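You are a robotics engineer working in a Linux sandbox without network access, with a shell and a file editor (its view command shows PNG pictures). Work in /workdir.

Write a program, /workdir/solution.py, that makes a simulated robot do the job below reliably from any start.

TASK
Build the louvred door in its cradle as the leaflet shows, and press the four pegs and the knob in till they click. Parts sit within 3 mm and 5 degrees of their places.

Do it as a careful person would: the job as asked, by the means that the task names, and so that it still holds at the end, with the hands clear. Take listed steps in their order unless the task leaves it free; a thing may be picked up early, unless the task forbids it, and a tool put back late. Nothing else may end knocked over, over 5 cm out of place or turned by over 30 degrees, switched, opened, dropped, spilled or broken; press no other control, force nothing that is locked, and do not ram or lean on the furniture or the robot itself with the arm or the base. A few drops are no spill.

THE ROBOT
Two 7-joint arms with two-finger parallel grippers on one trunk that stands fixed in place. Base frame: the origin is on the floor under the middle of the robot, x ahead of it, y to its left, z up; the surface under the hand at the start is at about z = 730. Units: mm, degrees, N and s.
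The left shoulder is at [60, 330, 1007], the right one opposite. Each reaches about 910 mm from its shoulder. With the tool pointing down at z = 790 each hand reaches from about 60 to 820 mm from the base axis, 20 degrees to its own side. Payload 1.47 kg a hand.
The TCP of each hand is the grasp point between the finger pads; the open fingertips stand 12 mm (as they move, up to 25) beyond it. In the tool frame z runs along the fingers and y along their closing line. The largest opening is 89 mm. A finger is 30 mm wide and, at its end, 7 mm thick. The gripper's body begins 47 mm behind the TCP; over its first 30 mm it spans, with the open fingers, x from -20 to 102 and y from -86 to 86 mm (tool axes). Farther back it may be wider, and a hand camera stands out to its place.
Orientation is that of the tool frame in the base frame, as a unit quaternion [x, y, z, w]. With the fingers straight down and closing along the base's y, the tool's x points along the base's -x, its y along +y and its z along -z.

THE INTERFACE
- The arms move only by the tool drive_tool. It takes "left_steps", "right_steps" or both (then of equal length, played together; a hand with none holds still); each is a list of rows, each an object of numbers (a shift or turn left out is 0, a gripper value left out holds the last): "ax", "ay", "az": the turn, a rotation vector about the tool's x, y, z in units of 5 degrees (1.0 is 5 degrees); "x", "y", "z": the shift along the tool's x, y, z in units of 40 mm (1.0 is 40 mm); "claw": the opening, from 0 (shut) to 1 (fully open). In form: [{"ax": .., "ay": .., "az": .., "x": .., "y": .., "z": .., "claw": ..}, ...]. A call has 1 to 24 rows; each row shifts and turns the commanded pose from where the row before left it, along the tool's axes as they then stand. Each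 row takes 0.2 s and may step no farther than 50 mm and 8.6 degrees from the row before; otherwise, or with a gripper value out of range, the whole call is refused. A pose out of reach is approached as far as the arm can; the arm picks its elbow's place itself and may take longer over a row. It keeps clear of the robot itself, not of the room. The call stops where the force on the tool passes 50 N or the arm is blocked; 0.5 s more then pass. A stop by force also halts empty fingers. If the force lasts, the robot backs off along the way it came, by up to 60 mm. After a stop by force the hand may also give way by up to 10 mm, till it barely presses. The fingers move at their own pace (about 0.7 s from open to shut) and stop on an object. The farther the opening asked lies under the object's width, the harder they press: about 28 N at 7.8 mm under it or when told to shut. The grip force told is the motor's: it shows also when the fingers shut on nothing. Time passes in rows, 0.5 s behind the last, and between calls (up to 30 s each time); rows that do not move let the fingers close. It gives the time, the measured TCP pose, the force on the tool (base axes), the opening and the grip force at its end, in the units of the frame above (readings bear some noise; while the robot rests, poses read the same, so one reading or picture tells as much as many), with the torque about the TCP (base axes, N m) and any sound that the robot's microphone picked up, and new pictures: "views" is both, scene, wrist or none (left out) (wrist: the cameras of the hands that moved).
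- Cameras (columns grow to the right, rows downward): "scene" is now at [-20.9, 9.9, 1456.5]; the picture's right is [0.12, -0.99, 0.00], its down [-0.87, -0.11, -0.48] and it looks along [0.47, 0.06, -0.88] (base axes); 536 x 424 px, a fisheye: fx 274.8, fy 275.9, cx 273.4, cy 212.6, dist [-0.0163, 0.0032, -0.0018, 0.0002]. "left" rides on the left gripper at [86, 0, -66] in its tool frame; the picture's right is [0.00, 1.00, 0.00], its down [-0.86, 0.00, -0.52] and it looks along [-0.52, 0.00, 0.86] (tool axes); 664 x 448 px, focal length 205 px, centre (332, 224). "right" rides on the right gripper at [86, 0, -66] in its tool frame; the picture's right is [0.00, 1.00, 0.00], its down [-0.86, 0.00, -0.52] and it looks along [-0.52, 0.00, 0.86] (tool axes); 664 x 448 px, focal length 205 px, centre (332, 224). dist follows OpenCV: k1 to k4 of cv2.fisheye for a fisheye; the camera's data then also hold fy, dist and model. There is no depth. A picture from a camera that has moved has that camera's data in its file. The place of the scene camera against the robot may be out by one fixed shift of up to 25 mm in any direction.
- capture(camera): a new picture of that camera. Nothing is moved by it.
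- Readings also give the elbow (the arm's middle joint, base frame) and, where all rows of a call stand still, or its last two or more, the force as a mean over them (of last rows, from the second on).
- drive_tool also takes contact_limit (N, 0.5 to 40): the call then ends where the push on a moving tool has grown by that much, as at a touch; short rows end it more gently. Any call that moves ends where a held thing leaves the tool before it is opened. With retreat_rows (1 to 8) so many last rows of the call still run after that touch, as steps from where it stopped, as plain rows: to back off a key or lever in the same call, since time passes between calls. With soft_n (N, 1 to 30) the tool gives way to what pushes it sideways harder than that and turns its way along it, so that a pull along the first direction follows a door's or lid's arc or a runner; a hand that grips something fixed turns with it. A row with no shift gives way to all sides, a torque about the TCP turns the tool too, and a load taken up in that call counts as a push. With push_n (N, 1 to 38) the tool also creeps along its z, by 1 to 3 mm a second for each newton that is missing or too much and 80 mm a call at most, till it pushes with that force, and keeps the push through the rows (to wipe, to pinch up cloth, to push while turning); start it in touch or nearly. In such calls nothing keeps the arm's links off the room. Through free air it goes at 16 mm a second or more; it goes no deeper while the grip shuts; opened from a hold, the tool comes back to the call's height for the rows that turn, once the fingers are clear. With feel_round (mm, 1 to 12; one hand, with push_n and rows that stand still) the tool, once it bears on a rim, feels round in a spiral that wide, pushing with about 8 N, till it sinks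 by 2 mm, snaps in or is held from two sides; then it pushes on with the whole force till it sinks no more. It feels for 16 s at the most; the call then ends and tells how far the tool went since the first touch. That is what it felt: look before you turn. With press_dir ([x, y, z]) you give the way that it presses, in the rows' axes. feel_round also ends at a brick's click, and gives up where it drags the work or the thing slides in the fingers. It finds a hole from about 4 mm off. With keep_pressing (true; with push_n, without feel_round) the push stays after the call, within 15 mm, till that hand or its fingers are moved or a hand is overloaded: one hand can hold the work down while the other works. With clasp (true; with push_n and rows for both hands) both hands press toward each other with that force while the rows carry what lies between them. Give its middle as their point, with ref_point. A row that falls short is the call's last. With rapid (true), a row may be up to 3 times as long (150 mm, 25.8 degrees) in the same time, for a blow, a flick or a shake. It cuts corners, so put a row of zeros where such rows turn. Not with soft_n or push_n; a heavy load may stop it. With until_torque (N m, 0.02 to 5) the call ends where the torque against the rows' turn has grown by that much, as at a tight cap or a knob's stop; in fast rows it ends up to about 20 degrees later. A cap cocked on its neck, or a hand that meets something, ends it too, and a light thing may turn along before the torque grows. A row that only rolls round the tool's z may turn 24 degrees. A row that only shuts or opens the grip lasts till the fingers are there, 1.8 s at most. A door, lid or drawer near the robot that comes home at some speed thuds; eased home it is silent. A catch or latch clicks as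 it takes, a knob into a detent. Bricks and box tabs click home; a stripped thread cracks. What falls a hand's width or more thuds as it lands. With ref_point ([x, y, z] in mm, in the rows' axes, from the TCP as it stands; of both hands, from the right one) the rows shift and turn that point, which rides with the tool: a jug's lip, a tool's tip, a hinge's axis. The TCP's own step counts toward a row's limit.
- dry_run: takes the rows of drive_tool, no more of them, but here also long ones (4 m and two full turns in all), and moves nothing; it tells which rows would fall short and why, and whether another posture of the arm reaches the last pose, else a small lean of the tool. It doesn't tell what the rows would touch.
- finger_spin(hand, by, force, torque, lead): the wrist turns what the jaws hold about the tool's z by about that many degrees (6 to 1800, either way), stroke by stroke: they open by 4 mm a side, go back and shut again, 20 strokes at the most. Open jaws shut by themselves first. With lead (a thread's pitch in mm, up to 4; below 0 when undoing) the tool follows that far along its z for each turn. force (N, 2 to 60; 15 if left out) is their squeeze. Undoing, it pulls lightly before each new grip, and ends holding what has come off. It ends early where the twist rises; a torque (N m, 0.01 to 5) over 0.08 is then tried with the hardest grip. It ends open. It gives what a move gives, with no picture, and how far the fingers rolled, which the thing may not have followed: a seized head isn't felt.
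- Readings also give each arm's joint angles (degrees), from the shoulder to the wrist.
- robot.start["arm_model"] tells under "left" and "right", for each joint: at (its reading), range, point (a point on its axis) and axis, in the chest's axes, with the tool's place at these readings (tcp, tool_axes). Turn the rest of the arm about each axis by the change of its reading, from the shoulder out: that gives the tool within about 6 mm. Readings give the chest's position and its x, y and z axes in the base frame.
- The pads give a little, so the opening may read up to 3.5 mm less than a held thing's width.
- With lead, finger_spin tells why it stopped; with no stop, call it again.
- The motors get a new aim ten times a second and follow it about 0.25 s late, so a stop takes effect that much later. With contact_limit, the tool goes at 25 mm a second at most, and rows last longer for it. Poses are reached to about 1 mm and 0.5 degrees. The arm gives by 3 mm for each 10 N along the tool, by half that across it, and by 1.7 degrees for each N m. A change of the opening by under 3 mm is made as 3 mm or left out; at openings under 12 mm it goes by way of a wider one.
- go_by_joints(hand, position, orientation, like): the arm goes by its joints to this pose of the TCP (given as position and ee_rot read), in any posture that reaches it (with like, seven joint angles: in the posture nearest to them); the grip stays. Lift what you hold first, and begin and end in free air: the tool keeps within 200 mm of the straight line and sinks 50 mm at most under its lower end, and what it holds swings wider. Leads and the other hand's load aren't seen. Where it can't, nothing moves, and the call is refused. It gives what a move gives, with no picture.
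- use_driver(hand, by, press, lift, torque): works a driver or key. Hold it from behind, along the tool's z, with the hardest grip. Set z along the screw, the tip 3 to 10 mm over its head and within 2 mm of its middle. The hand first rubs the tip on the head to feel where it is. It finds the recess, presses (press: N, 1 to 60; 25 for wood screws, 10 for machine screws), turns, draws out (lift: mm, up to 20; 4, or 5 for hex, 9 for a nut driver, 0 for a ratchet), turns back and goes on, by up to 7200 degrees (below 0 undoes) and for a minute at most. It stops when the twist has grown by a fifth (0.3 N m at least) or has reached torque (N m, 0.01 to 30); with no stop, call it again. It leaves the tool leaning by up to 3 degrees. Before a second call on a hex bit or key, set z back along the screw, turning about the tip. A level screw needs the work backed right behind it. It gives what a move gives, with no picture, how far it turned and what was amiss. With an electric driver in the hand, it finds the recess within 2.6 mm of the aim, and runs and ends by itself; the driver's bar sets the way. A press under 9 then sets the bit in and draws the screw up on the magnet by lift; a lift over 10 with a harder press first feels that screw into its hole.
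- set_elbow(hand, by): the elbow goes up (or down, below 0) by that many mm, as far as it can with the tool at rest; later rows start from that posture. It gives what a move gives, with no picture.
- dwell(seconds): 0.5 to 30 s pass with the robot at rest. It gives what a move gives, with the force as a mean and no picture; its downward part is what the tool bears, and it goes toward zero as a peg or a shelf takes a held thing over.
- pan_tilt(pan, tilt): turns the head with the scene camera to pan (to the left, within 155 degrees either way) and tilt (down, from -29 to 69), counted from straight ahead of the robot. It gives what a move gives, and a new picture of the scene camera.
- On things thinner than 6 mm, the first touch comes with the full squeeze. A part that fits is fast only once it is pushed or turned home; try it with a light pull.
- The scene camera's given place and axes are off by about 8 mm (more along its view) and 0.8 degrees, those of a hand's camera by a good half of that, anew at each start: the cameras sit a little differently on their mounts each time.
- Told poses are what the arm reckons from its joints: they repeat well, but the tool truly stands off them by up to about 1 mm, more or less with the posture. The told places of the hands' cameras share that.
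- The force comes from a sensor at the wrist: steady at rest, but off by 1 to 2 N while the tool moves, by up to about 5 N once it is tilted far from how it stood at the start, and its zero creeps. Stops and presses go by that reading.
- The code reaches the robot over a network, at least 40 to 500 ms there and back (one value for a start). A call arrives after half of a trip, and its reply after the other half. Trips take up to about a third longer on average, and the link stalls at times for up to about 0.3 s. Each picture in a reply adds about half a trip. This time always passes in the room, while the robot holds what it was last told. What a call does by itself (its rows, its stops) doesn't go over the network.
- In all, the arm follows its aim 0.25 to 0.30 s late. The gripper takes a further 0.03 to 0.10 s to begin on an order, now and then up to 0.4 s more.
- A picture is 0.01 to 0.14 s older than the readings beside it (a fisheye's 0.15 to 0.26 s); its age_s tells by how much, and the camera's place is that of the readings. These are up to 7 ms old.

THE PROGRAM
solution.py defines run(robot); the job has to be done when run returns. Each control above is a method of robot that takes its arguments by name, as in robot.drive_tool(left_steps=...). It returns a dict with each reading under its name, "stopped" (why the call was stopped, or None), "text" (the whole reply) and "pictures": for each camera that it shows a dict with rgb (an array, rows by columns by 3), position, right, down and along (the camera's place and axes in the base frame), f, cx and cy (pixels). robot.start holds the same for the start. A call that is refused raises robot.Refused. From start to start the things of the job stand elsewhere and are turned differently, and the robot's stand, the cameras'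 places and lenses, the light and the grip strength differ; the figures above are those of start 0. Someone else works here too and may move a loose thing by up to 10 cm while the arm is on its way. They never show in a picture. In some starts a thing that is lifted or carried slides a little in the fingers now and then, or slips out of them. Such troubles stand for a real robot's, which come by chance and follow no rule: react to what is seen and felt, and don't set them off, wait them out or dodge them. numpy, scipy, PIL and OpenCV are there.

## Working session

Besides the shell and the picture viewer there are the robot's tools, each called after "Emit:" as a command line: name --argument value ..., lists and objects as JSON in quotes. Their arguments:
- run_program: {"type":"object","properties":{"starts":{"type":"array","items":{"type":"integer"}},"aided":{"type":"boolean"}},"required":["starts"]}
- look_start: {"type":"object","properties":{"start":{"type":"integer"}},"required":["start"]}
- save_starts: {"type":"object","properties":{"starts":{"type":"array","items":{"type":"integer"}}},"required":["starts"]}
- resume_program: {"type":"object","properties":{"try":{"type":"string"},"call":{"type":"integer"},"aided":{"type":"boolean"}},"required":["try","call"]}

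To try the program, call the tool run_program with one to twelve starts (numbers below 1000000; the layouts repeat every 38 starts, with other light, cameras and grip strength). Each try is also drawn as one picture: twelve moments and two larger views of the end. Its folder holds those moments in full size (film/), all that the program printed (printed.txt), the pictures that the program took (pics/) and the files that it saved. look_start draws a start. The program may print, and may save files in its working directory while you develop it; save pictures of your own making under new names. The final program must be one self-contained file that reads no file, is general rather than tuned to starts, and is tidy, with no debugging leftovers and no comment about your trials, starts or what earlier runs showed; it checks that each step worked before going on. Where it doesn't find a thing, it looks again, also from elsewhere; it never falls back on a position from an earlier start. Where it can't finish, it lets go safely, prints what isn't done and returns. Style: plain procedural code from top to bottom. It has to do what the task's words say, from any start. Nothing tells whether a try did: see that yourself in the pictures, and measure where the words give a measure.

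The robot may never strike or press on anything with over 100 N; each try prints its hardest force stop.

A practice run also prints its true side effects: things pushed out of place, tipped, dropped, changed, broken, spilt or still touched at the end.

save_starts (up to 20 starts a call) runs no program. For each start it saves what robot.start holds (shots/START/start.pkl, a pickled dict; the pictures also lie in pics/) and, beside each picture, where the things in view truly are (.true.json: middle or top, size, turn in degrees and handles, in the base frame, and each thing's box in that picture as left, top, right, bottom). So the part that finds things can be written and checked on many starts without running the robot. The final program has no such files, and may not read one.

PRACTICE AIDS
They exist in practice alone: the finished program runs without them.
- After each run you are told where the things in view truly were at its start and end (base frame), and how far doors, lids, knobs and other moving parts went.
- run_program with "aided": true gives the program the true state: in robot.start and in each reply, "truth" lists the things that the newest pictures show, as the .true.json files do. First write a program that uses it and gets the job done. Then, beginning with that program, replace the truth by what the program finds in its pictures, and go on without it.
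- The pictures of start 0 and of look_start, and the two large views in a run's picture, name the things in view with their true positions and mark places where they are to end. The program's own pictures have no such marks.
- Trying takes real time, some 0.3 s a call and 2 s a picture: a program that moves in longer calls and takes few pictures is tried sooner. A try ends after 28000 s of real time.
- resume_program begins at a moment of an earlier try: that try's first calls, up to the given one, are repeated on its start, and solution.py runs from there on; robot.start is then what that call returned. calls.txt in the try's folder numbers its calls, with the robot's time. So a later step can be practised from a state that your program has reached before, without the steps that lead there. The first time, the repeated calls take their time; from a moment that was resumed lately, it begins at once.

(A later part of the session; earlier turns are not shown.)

View /workdir/viz/sheet0.png

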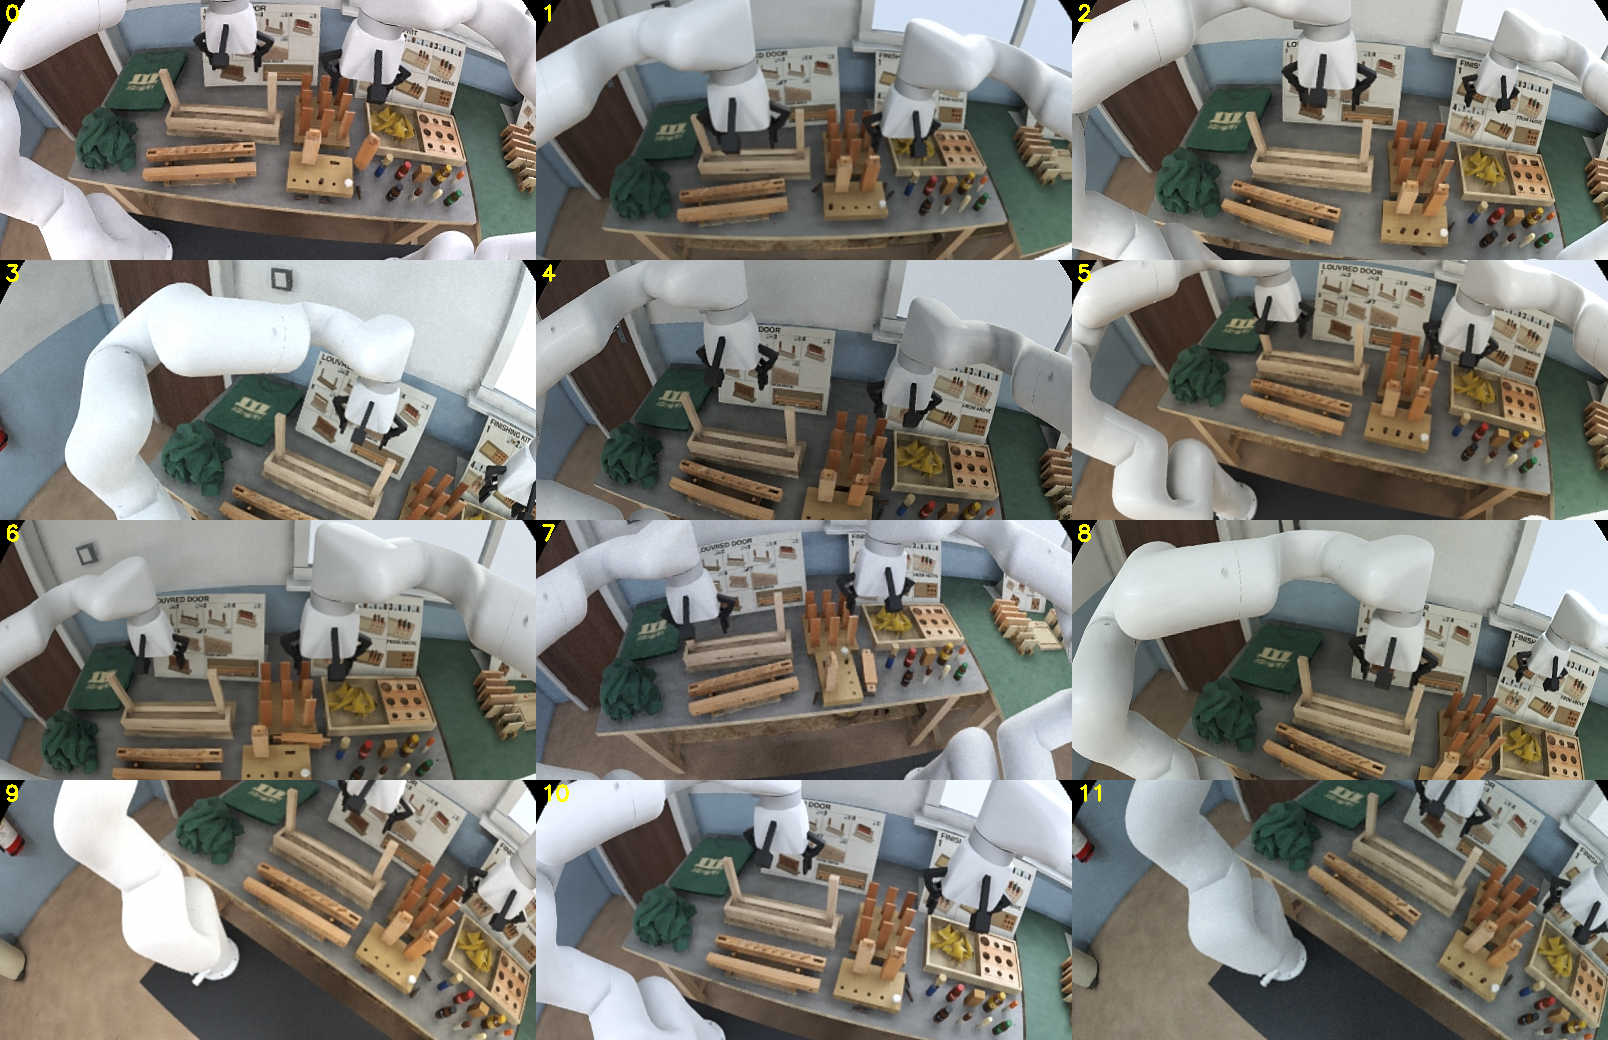

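```bash
cd /workdir; python3 - <<'EOF'
import json
for s in range(20,38):
    seen={}
    for c in ['scene','left','right']:
        for t in json.load(open(f'/workdir/shots/{s}/pics/000_{c}.true.json'))['things']:
            seen[(t['name'],tuple(t['centre']))]=t
    sl=[t for k,t in seen.items() if k[0]=='louvre slat']
    f=lambda t:(int(t['centre'][0]),int(t['centre'][1]),int(t['centre'][2]),int(t['yaw']),t['tilt'])
    print(s,'slat',len(sl),f(sl[4]),[f(t) for t in sl if t['tilt']], [(t['name'][:1]+t['name'].split()[1][:1],)+f(t) for k,t in seen.items() if k[0]!='louvre slat'])
EOF
```

```text
20 slat 9 (554, -118, 808, -84, 0) [] [('hs', 370, 289, 763, -90, 90), ('ks', 302, 289, 763, -90, 90), ('tr', 390, -70, 820, -90, 0), ('tr', 390, -150, 820, -90, 0), ('wp', 277, -24, 736, 83, 90), ('wp', 274, -139, 736, -124, 90), ('wp', 320, -110, 759, 90, 0)]
21 slat 9 (485, -121, 808, -89, 0) [] [('hs', 325, 230, 763, -91, 90), ('ks', 257, 231, 763, -91, 90), ('tr', 340, -70, 820, -90, 0), ('tr', 340, -150, 820, -90, 0), ('wp', 270, -34, 759, 90, 0), ('wp', 270, -72, 759, 90, 0), ('wp', 270, -110, 759, 90, 0)]
22 slat 9 (600, -65, 808, -90, 0) [] [('hs', 431, 274, 763, -86, 90), ('ks', 363, 269, 763, -86, 90), ('tr', 440, -20, 820, -90, 0), ('tr', 381, -185, 744, -81, 90), ('wp', 478, -12, 736, -103, 90), ('wp', 370, -22, 759, 90, 0), ('wp', 370, -60, 759, 90, 0)]
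23 slat 9 (550, -165, 808, -90, 0) [] [('hs', 374, 175, 763, -100, 90), ('ks', 307, 187, 763, -100, 90), ('tr', 390, -120, 820, -90, 0), ('tr', 404, -290, 744, -79, 90), ('wp', 426, -77, 736, 77, 90), ('wp', 273, -83, 736, -126, 90), ('wp', 320, -160, 759, 90, 0)]
24 slat 9 (510, -152, 808, -88, 0) [] [('hs', 336, 193, 763, -92, 90), ('ks', 268, 195, 763, -92, 90), ('tr', 340, -70, 820, -90, 0), ('tr', 340, -150, 820, -90, 0), ('wp', 226, -13, 736, -113, 90), ('wp', 379, -35, 736, 90, 90), ('wp', 360, -232, 736, -151, 90)]
25 slat 9 (600, -53, 808, -81, 0) [] [('hs', 411, 353, 763, -90, 90), ('ks', 343, 353, 763, -90, 90), ('tr', 440, -20, 820, -90, 0), ('tr', 440, -100, 820, -90, 0), ('wp', 370, 16, 759, 90, 0), ('wp', 328, -138, 736, 96, 90), ('wp', 370, -60, 759, 90, 0)]
26 slat 9 (500, -15, 808, -90, 0) [] [('hs', 326, 337, 763, -90, 90), ('ks', 258, 338, 763, -90, 90), ('tr', 340, 30, 820, -90, 0), ('tr', 360, -139, 814, -152, 0), ('wp', 228, 67, 736, -93, 90), ('wp', 381, 64, 736, -88, 90), ('wp', 270, -10, 759, 90, 0)]
27 slat 9 (650, -136, 808, -97, 0) [] [('hs', 472, 224, 763, -88, 90), ('ks', 404, 222, 763, -88, 90), ('tr', 490, -70, 820, -90, 0), ('tr', 490, -150, 820, -90, 0), ('wp', 379, -22, 736, 90, 90), ('wp', 371, -192, 736, 149, 90), ('wp', 488, -231, 736, 163, 90)]
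28 slat 9 (600, -15, 808, -90, 0) [] [('hs', 419, 327, 763, -90, 90), ('ks', 351, 327, 763, -90, 90), ('tr', 440, 30, 820, -90, 0), ('tr', 440, -50, 820, -90, 0), ('wp', 479, 20, 736, 78, 90), ('wp', 334, 9, 736, -86, 90), ('wp', 388, -128, 736, 140, 90)]
29 slat 9 (592, -87, 808, -94, 0) [] [('hs', 434, 313, 763, -91, 90), ('ks', 366, 314, 763, -91, 90), ('tr', 440, -20, 820, -90, 0), ('tr', 440, -100, 820, -90, 0), ('wp', 422, 60, 736, 153, 90), ('wp', 370, -22, 759, 90, 0), ('wp', 370, -60, 759, 90, 0)]
30 slat 9 (608, -90, 808, -90, 0) [] [('hs', 434, 331, 763, -101, 90), ('ks', 367, 344, 763, -101, 90), ('tr', 440, -20, 820, -90, 0), ('tr', 435, -263, 750, 146, 90), ('wp', 370, 16, 759, 90, 0), ('wp', 480, -66, 736, -84, 90), ('wp', 370, -60, 759, 90, 0)]
31 slat 9 (650, -115, 808, -90, 0) [] [('hs', 467, 200, 763, -85, 90), ('ks', 399, 194, 763, -85, 90), ('tr', 490, -70, 820, -90, 0), ('tr', 451, -238, 744, 97, 90), ('wp', 376, -105, 736, -108, 90), ('wp', 380, -58, 736, -86, 90), ('wp', 420, -110, 759, 90, 0)]
32 slat 9 (557, -171, 808, -94, 0) [] [('hs', 373, 193, 763, -91, 90), ('ks', 305, 194, 763, -91, 90), ('tr', 390, -120, 820, -90, 0), ('tr', 390, -200, 820, -90, 0), ('wp', 336, -39, 736, -12, 90), ('wp', 282, -95, 736, 89, 90), ('wp', 384, -280, 736, 45, 90)]
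33 slat 9 (561, -70, 808, -91, 0) [] [('hs', 372, 273, 763, -95, 90), ('ks', 304, 280, 763, -95, 90), ('tr', 390, -20, 820, -90, 0), ('tr', 390, -100, 820, -90, 0), ('wp', 320, 16, 759, 90, 0), ('wp', 426, -34, 736, -94, 90), ('wp', 405, -172, 736, -25, 90)]
34 slat 9 (544, -90, 808, -96, 0) [] [('hs', 381, 244, 763, -87, 90), ('ks', 313, 240, 763, -87, 90), ('tr', 390, -20, 820, -90, 0), ('tr', 390, -100, 820, -90, 0), ('wp', 275, 31, 736, -99, 90), ('wp', 275, -45, 736, 94, 90), ('wp', 357, -171, 736, -160, 90)]
35 slat 9 (600, -165, 808, -90, 0) [] [('hs', 406, 228, 763, -91, 90), ('ks', 338, 229, 763, -91, 90), ('tr', 440, -120, 820, -90, 0), ('tr', 440, -200, 820, -90, 0), ('wp', 480, -82, 736, 78, 90), ('wp', 332, -79, 736, -89, 90), ('wp', 408, -286, 736, -63, 90)]
36 slat 9 (495, -228, 808, -85, 0) [] [('hs', 312, 126, 763, -92, 90), ('ks', 244, 129, 763, -92, 90), ('tr', 340, -170, 820, -90, 0), ('tr', 340, -250, 820, -90, 0), ('wp', 228, -237, 736, 84, 90), ('wp', 270, -172, 759, 90, 0), ('wp', 270, -210, 759, 90, 0)]
37 slat 9 (597, -180, 808, -86, 0) [] [('hs', 425, 219, 763, -88, 90), ('ks', 357, 217, 763, -88, 90), ('tr', 440, -120, 820, -90, 0), ('tr', 440, -200, 820, -90, 0), ('wp', 328, -152, 736, 94, 90), ('wp', 370, -122, 759, 90, 0), ('wp', 370, -160, 759, 90, 0)]
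```

```bash
cd /workdir; cat > dev/base0.py <<'EOF'
import numpy as np, cv2, pickle, time
from scipy.spatial.transform import Rotation as Rot
np.set_printoptions(precision=2, suppress=True, linewidth=200)
S = {}
def note(r):
    S['r'] = r
    return r
def pose(hand):
    r = S['r']
    return np.array(r[hand + '_position'], float), Rot.from_quat(r[hand + '_ee_rot']).as_matrix()
def rows_to(p0, R0, p1, R1, step=40., turn=8., claw=None):
    rv = Rot.from_matrix(R0.T @ R1).as_rotvec()
    n = int(max(1, np.ceil(np.linalg.norm(p1 - p0) / step), np.ceil(np.degrees(np.linalg.norm(rv)) / turn)))
    rows = []
    for i in range(n):
        R = R0 @ Rot.from_rotvec(rv * i / n).as_matrix()
        d = R.T @ (p1 - p0) / n / 40
        a = np.degrees(rv) / n / 5
        row = dict(x=d[0], y=d[1], z=d[2], ax=a[0], ay=a[1], az=a[2])
        if claw is not None: row['claw'] = claw
        rows.append({k: float(v) for k, v in row.items()})
    return rows
def move(robot, hand, p, R, views='none', **kw):
    p0, R0 = pose(hand)
    rk = {k: kw.pop(k) for k in ('step', 'turn', 'claw') if k in kw}
    rows = rows_to(p0, R0, np.array(p, float), R, **rk)
    for i in range(0, len(rows), 24):
        last = i + 24 >= len(rows)
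        r = note(robot.drive_tool(**{hand + '_steps': rows[i:i + 24]}, views=views if last else 'none', **kw))
        if r['stopped']:
            print('stopped', r['stopped']); break
    return r
def ori(yaw=0, pitch=0, roll=0):
    return Rot.from_euler('z', yaw, degrees=True).as_matrix() @ Rot.from_euler('y', -pitch, degrees=True).as_matrix() @ Rot.from_euler('x', roll, degrees=True).as_matrix() @ np.diag([-1., 1, -1])
CAM = np.array([86., 0, -66])
def cam_to(robot, hand, c, R):
    r = move(robot, hand, np.array(c, float) - R @ CAM, R, views='wrist')
    print(hand, r[hand + '_position'], r[hand + '_joint angles'], r['clock'])
    return r
EOF
cat > dev/e1.py <<'EOF'
def run(robot):
    note(robot.start)
    print([m for m in dir(robot) if not m.startswith('_')])
    print(robot.start.keys())
    r = cam_to(robot, 'left', [560, 130, 1060], ori(0, 25))
    print(r['text']); print(r.keys())
    for y in (40, 130, 230):
        r = cam_to(robot, 'left', [620, y, 1020], ori(0, 45))
    for y in (230, 130, 40):
        r = cam_to(robot, 'left', [600, y, 970], ori(0, 30))
    r = cam_to(robot, 'left', [450, 200, 1050], ori(0, 0))
    r = cam_to(robot, 'left', [330, 260, 960], ori(0, 0))
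    r = cam_to(robot, 'left', [330, 160, 900], ori(0, 0))
    r = cam_to(robot, 'left', [250, 260, 900], ori(0, 0))
    r = cam_to(robot, 'right', [330, -130, 1020], ori(0, 0))
    r = cam_to(robot, 'right', [230, -130, 920], ori(0, -20))
    r = cam_to(robot, 'right', [330, -130, 1020], ori(0, 0))
    r = cam_to(robot, 'right', [550, -110, 1020], ori(0, 0))
    r = note(robot.pan_tilt(pan=10, tilt=50))
    print(r['text'])
EOF
cat dev/base0.py dev/e1.py > solution.py
```

```text
(no output)
```

Emit:
run_program --starts '[0]' --aided true

```text
start 0: the program ran to its end; ended at 32 s after 16 calls; force stops 0; side effects: none; picture: runs/004_start0/film.png
truly, at the start (base frame, mm): hinge stile middle [377.0, 256.0, 763.0], turned -80.0 degrees; knob stile middle [310.0, 244.0, 763.0], turned -80.0 degrees; tenoned rail middle [390.0, -70.0, 820.0], turned -90.0 degrees; tenoned rail middle [401.0, -232.0, 814.0], turned -127.0 degrees; louvre slat middle [482.0, -51.0, 808.0], turned -87.0 degrees; louvre slat middle [485.0, -111.0, 808.0], turned -87.0 degrees; louvre slat middle [488.0, -171.0, 808.0], turned -87.0 degrees; louvre slat middle [552.0, -48.0, 808.0], turned -87.0 degrees; louvre slat middle [555.0, -108.0, 808.0], turned -87.0 degrees; louvre slat middle [558.0, -168.0, 808.0], turned -87.0 degrees; louvre slat middle [622.0, -45.0, 808.0], turned -87.0 degrees; louvre slat middle [625.0, -105.0, 808.0], turned -87.0 degrees; louvre slat middle [628.0, -165.0, 808.0], turned -87.0 degrees; walnut peg middle [276.0, -133.0, 736.0], turned -87.0 degrees; walnut peg middle [279.0, -60.0, 736.0], turned -83.0 degrees; walnut peg middle [320.0, -110.0, 759.0], turned 90.0 degrees
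truly, at the end (base frame, mm): hinge stile middle [377.0, 256.0, 763.0], turned -80.0 degrees; knob stile middle [310.0, 244.0, 763.0], turned -80.0 degrees; tenoned rail middle [390.0, -70.0, 820.0], turned -90.0 degrees; tenoned rail middle [401.0, -232.0, 814.0], turned -127.0 degrees; louvre slat middle [482.0, -51.0, 808.0], turned -87.0 degrees; louvre slat middle [485.0, -111.0, 808.0], turned -87.0 degrees; louvre slat middle [488.0, -171.0, 808.0], turned -87.0 degrees; louvre slat middle [552.0, -48.0, 808.0], turned -87.0 degrees; louvre slat middle [555.0, -108.0, 808.0], turned -87.0 degrees; louvre slat middle [558.0, -168.0, 808.0], turned -87.0 degrees; louvre slat middle [622.0, -45.0, 808.0], turned -87.0 degrees; louvre slat middle [625.0, -105.0, 808.0], turned -87.0 degrees; louvre slat middle [628.0, -165.0, 808.0], turned -87.0 degrees; walnut peg middle [276.0, -133.0, 736.0], turned -87.0 degrees; walnut peg middle [279.0, -60.0, 736.0], turned -83.0 degrees; walnut peg middle [312.0, -229.0, 736.0], turned -172.0 degrees
: [40.1, -405.0, 1294.0]
left joints allow a turn about the tool's z of: [20.0, -360.0]
chest position: [-0.1, 0.1, 1007.0]
chest axes: [[1.0, 0.0, -0.0001], [0.0, 1.0, 0.0001], [0.0001, -0.0001, 1.0]]
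head pan, tilt: [7.0, 61.6]
dict_keys(['stopped', 'text', 'clock', 'left_position', 'left_ee_rot', 'left_force', 'left_moment', 'left_grip_width', 'left_finger_force', 'left_joint angles', 'left_elbow', 'right_position', 'right_ee_rot', 'right_force', 'right_moment', 'right_grip_width', 'right_finger_force', 'right_joint angles', 'right_elbow', "left joints allow a turn about the tool's z of", 'chest position', 'chest axes', 'head pan, tilt', 'truth', 'pictures'])
left [727.5, 41.2, 1034.7] [44.9, 26.3, -23.0, 91.1, -22.6, 25.5, -134.7] 4.2
left [727.3, 127.9, 1032.3] [37.2, 19.3, -21.5, 101.9, -22.2, 18.3, -142.1] 6.5
left [726.2, 226.9, 1035.2] [23.4, 13.7, -15.6, 109.7, -14.0, 12.9, -158.2] 8.0
left [708.5, 234.1, 955.2] [20.1, 19.1, -11.9, 106.7, -2.3, 25.0, -168.0] 10.3
left [707.3, 129.5, 955.6] [29.6, 23.7, -12.2, 99.3, -9.8, 29.4, -153.3] 12.6
left [708.2, 40.7, 956.2] [37.7, 30.9, -13.8, 88.2, -11.3, 35.2, -144.6] 14.2
left [535.8, 200.8, 983.9] [25.6, 3.6, -10.7, 110.0, 0.9, 66.1, -165.5] 16.4
left [416.3, 258.7, 895.2] [23.2, -14.9, -11.7, 144.7, -3.8, 50.3, -165.7] 19.1
left [414.9, 159.4, 833.2] [29.8, -1.2, -4.1, 142.9, -0.3, 38.7, -154.2] 20.6
left [335.7, 260.3, 833.1] [25.2, -23.9, -12.5, 164.3, -7.9, 39.2, -160.2] 22.3
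right [416.0, -130.8, 953.7] [58.9, -12.1, -28.1, 130.5, -6.5, 60.6, -145.5] 23.9
right [288.0, -129.3, 828.6] [62.1, -6.4, -27.9, 147.2, 10.0, 54.9, -152.1] 26.0
right [416.9, -129.3, 953.3] [56.8, -11.5, -26.2, 130.2, -5.6, 60.6, -145.9] 28.1
right [635.9, -109.5, 953.4] [42.5, 33.2, -30.3, 77.9, 16.6, 73.5, -168.7] 30.3
clock: 31.8
left_position: [335.9, 260.3, 833.6]
left_ee_rot: [0.001, 1.0, 0.0, 0.001]
left_force: [0.1, -0.5, 0.0]
left_moment: [0.07, 0.01, 0.01]
left_grip_width: 88.8
left_finger_force: 0.0
left_joint angles: [25.2, -23.8, -12.4, 164.1, -7.9, 39.5, -160.1]
left_elbow: [-0.1, 371.1, 1296.1]
right_position: [635.9, -108.9, 954.2]
right_ee_rot: [-0.003, 1.0, -0.001, 0.0]
right_force: [-0.3, 0.1, 0.5]
right_moment: [-0.02, -0.05, 0.0]
right_grip_width: 88.8
right_finger_force: 0.0
right_joint angles: [42.5, 33.1, -30.3, 78.0, 16.6, 73.4, -168.7]
right_elbow: [224.1, -216.1, 1228.1]
chest position: [-0.2, 0.1, 1007.0]
chest axes: [[1.0, 0.0, 0.0], [0.0, 1.0, 0.0], [0.0, 0.0, 1.0]]
head pan, tilt: [9.9, 50.0]
```

```bash
cd /workdir; ls runs/004_start0 runs/004_start0/pics; head -c 2500 runs/004_start0/printed.txt; cat runs/004_start0/calls.txt | cut -c1-200
```

```text
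runs/004_start0:
calls.txt
film
film.png
pics
printed.txt
solution.py

runs/004_start0/pics:
000_left.json
000_left.png
000_right.json
000_right.png
000_scene.json
000_scene.png
001_left.json
001_left.png
002_left.json
002_left.png
003_left.json
003_left.png
005_left.json
005_left.png
006_left.json
006_left.png
007_left.json
007_left.png
009_left.json
009_left.png
010_left.json
010_left.png
011_left.json
011_left.png
013_left.json
013_left.png
014_left.json
014_left.png
015_right.json
015_right.png
016_right.json
016_right.png
018_right.json
018_right.png
019_right.json
019_right.png
020_scene.json
020_scene.png
['Refused', 'start']
dict_keys(['stopped', 'text', 'clock', 'left_position', 'left_ee_rot', 'left_force', 'left_moment', 'left_grip_width', 'left_finger_force', 'left_joint angles', 'left_elbow', 'right_position', 'right_ee_rot', 'right_force', 'right_moment', 'right_grip_width', 'right_finger_force', 'right_joint angles', 'right_elbow', 'chest position', 'chest axes', 'head pan, tilt', 'truth', 'pictures', 'arm_model'])
left [666.7, 130.3, 1037.1] [33.7, 14.6, -14.8, 96.3, -6.4, 46.1, -156.6] 1.9
clock: 1.9
left_position: [666.7, 130.3, 1037.1]
left_ee_rot: [0.002, 0.976, 0.0, 0.216]
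left_force: [0.7, -0.4, 0.7]
left_moment: [0.03, 0.09, 0.03]
left_grip_width: 88.8
left_finger_force: 0.0
left_joint angles: [33.7, 14.6, -14.8, 96.3, -6.4, 46.1, -156.6]
left_elbow: [170.3, 272.9, 1277.9]
right_position: [367.9, -134.2, 1081.6]
right_ee_rot: [-0.001, 1.0, 0.0, 0.0]
right_force: [-0.1, -0.2, 0.2]
right_moment: [0.02, -0.01, 0.02]
right_grip_width: 88.8
right_finger_force: 0.0
right_joint angles: [60.3, -24.1, -21.9, 119.6, -8.9, 83.0, -138.9]
right_elbow: [40.1, -405.0, 1294.0]
left joints allow a turn about the tool's z of: [20.0, -360.0]
chest position: [-0.1, 0.1, 1007.0]
chest axes: [[1.0, 0.0, -0.0001], [0.0, 1.0, 0.0001], [0.0001, -0.0001, 1.0]]
head pan, tilt: [7.0, 61.6]
dict_keys(['stopped', 'text', 'clock', 'left_position', 'left_ee_rot', 'left_force', 'left_moment', 'left_grip_width', 'left_finger_force', 'left_joint angles', 'left_elbow', 'right_position', 'right_ee_rot', 'right_force', 'right_moment', 'right_grip_width', 'right_finger_force', 'right_joint angles', 'right_elbow', "left joints allow a turn about the tool's z of", 'chest position', 'chest axes', 'head pan, tilt', 'truth', 'pictures'])
left [727.5, 41.2, 1034.7] [44.9, 26.3, -23.0, 91.1, -22.6, 25.5, -134.7] 4.2
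left [727.3, 127.9, 1032.3] [37.2, 19.3, -21.5, 101.9, -22.2, 18.3, -142.1] 6.5
left [726.2, 226.9, 1035.2] [23.4, 13.7, -15.6, 109.7, -14.0, 12.9, -158.2] 8.0
left [708.5, 234.1, 955.2] [20.1, 19.1, -11.9, 106.7, -2.3, 25.0, -168.0] 10.3
left [707.3, 129.5, 955.6] [29.6, 23.7, -12.2, 99.3, -9.8, 29.4, -153.3] 12.6
left [708.2, 40.7, 956.2] [37.7, 30.9, -13.8, 88.2, -11.3, 35.2, -144.6] 14.2
left [535.8, 200.8, 983.9] [25.6, 3.6, -10.7, 110.0, 0.9, 66.1, -165.5] 16.4
left [416.3, 258.7, 895.2] [23.2, -14.9, -11.7, 144.7, -3.8, 50.3, -165.7] 19.1
left [414.9, 159.4, 833.2] [29.8, -1.2, -4.1, 142.9, -0.3, 38.7, -154.2] 20.6
left [335.7, 260.3, 833.1] [25.2, -23.9, -12.5, 164.3,1 1.9 s drive_tool
2 4.2 s drive_tool
3 6.5 s drive_tool
4 8.0 s drive_tool
5 10.3 s drive_tool
6 12.6 s drive_tool
7 14.2 s drive_tool
8 16.4 s drive_tool
9 19.1 s drive_tool
10 20.6 s drive_tool
11 22.3 s drive_tool
12 23.9 s drive_tool
13 26.0 s drive_tool
14 28.1 s drive_tool
15 30.3 s drive_tool
16 31.8 s pan_tilt
```

View /workdir/runs/004_start0/film.png

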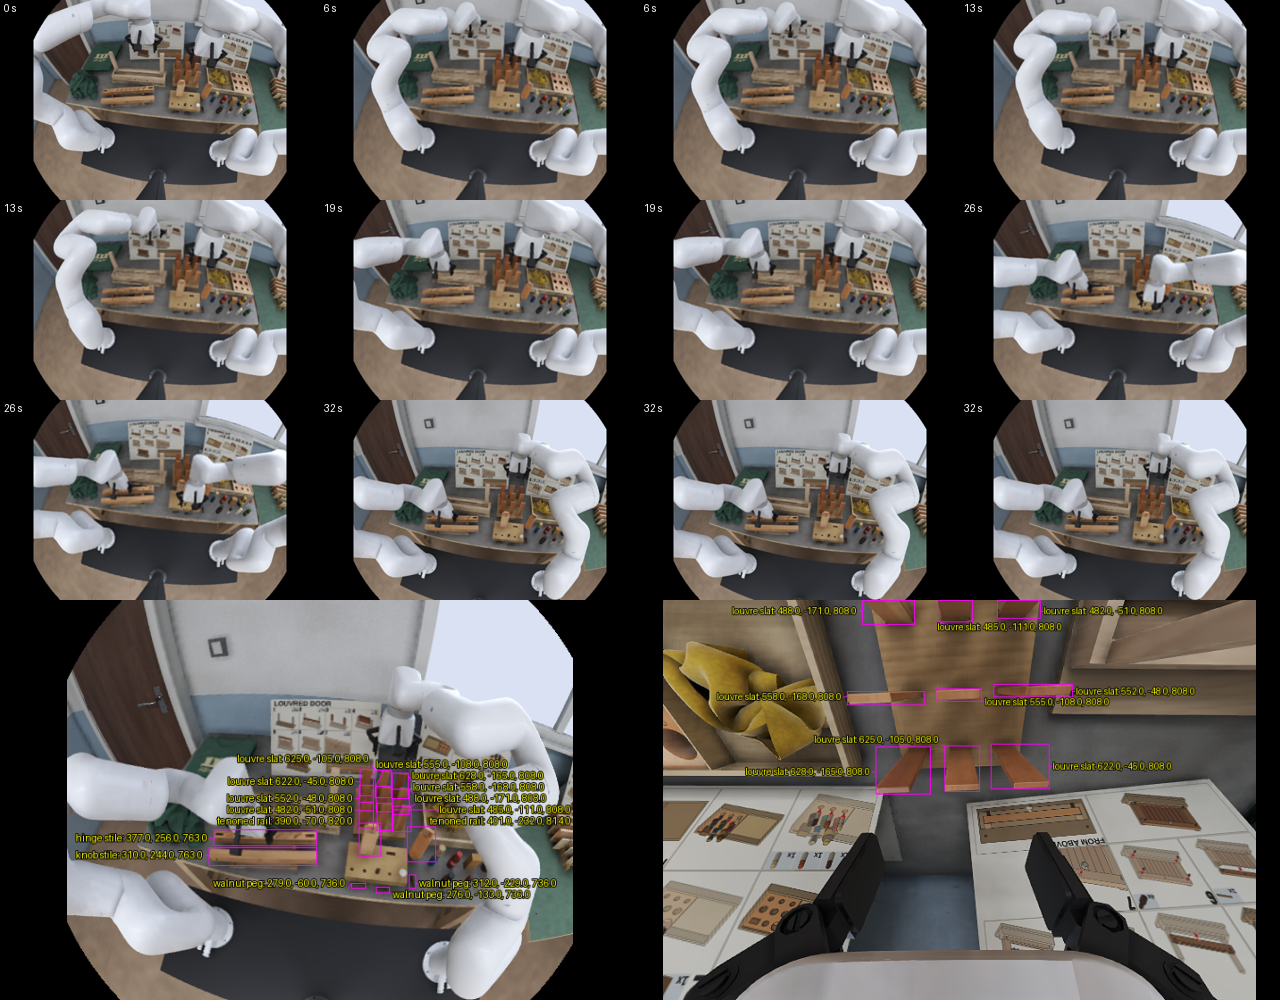

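```bash
cd /workdir; cat > dev/up.py <<'EOF'
import cv2, sys, numpy as np
# up.py out scale rot file[:x0,y0,x1,y1] ...
out, sc, rot = sys.argv[1], float(sys.argv[2]), int(sys.argv[3])
ims=[]
for a in sys.argv[4:]:
    f,*c=a.split(':')
    im=cv2.imread(f)
    if c:
        x0,y0,x1,y1=map(int,c[0].split(',')); im=im[y0:y1,x0:x1]
    if rot: im=im[::-1,::-1]
    ims.append(cv2.resize(im,None,fx=sc,fy=sc,interpolation=cv2.INTER_CUBIC))
w=max(i.shape[1] for i in ims); h=max(i.shape[0] for i in ims)
ims=[cv2.copyMakeBorder(i,0,h-i.shape[0],0,w-i.shape[1],cv2.BORDER_CONSTANT) for i in ims]
nc=max(1,min(len(ims),1700//w))
while len(ims)%nc: ims.append(np.zeros_like(ims[0]))
cv2.imwrite(out,np.vstack([np.hstack(ims[i:i+nc]) for i in range(0,len(ims),nc)]))
EOF
P=runs/004_start0/pics; python3 dev/up.py viz/a.png 1.2 1 $P/002_left.png $P/003_left.png $P/005_left.png $P/006_left.png $P/007_left.png $P/009_left.png
```

```text
(no output)
```

View /workdir/viz/a.png

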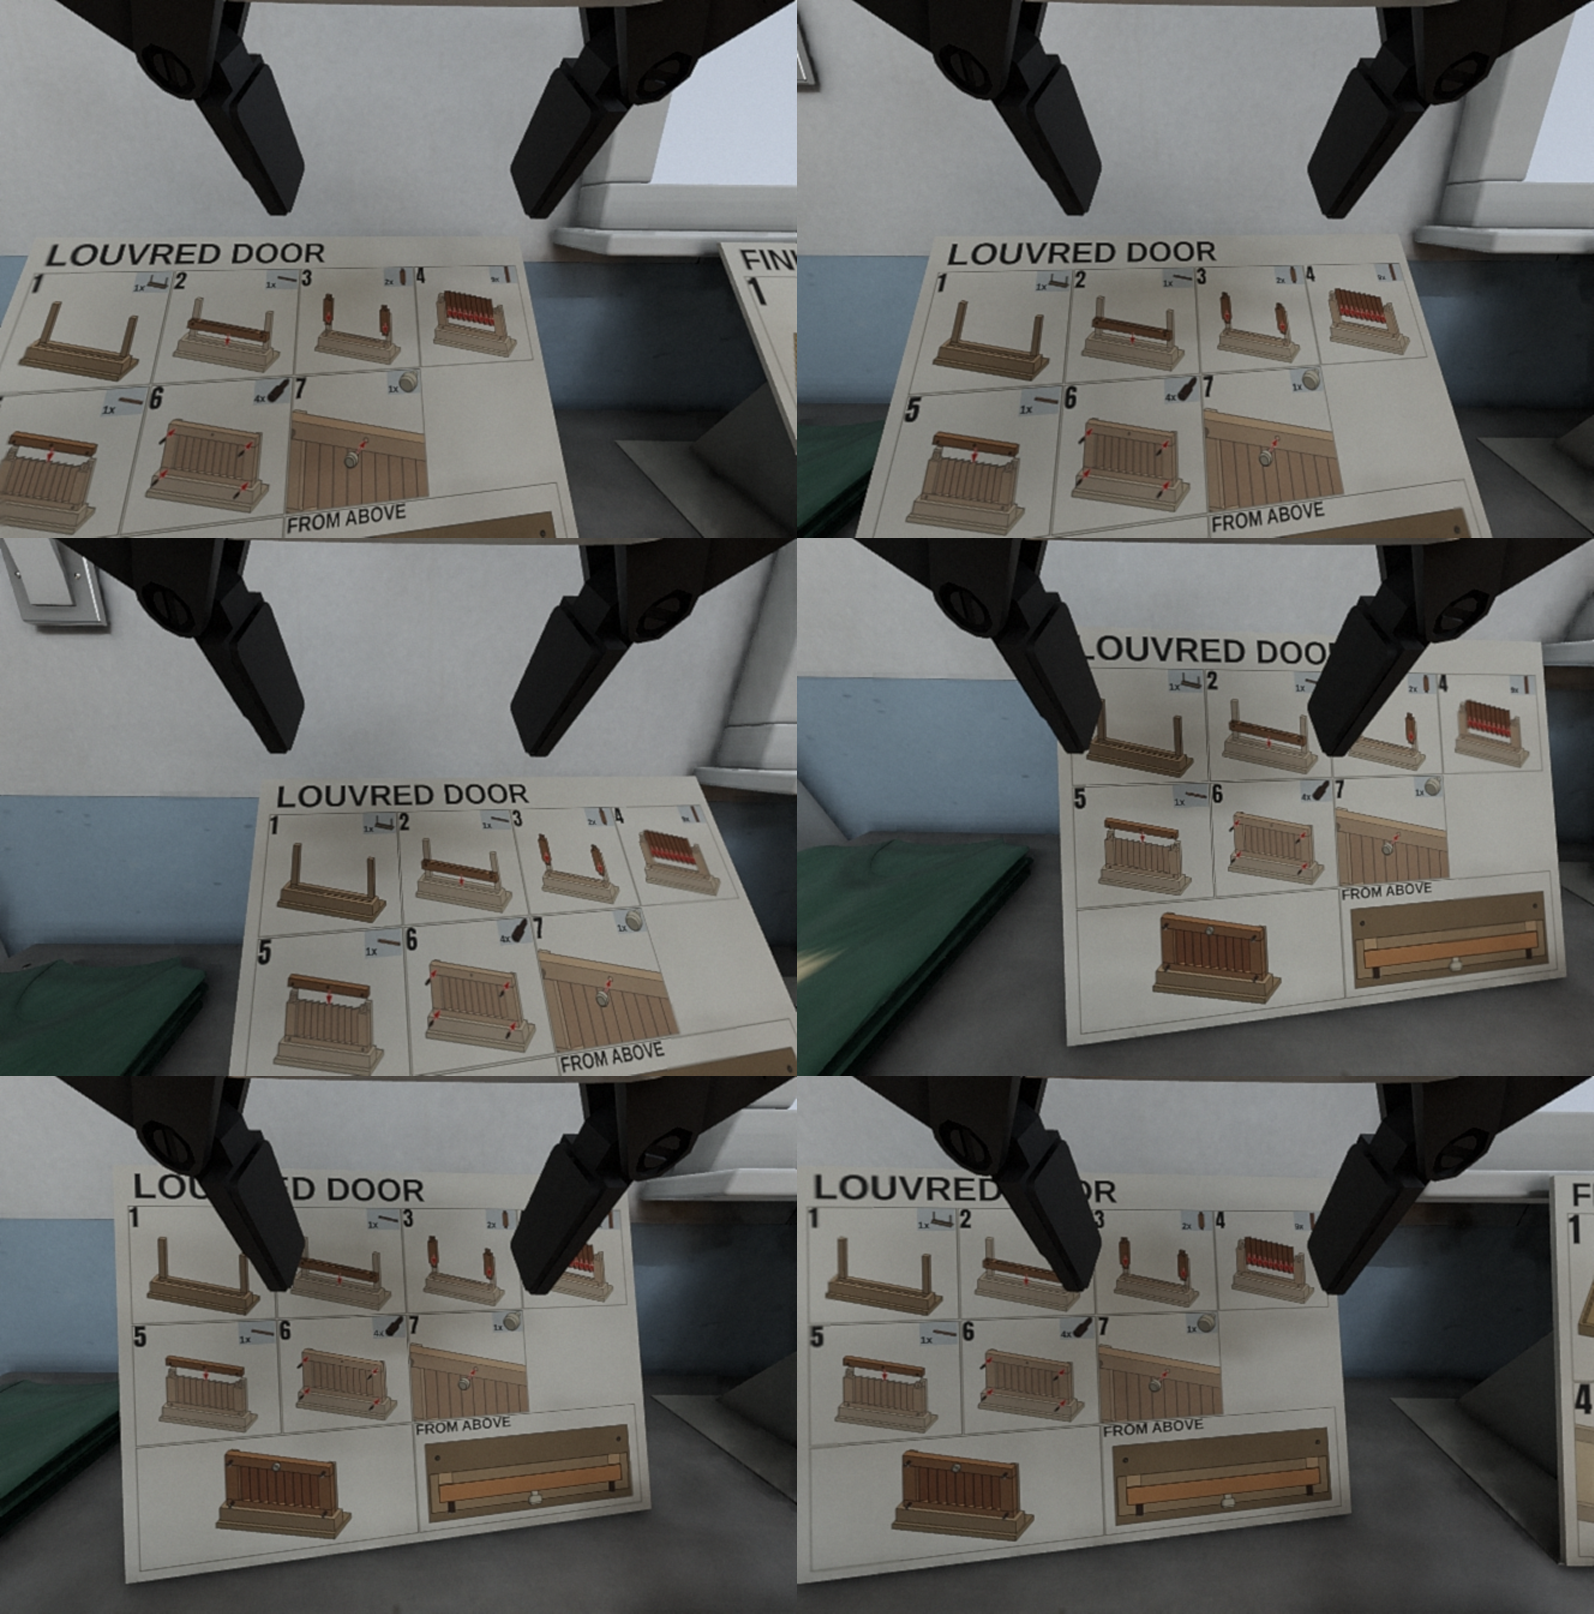

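```bash
cd /workdir; P=runs/004_start0/pics; python3 dev/up.py viz/a.png 1.25 1 $P/010_left.png $P/011_left.png $P/013_left.png $P/014_left.png;  python3 dev/up.py viz/b.png 1.25 1 $P/015_right.png $P/016_right.png $P/018_right.png $P/019_right.png
```

```text
(no output)
```

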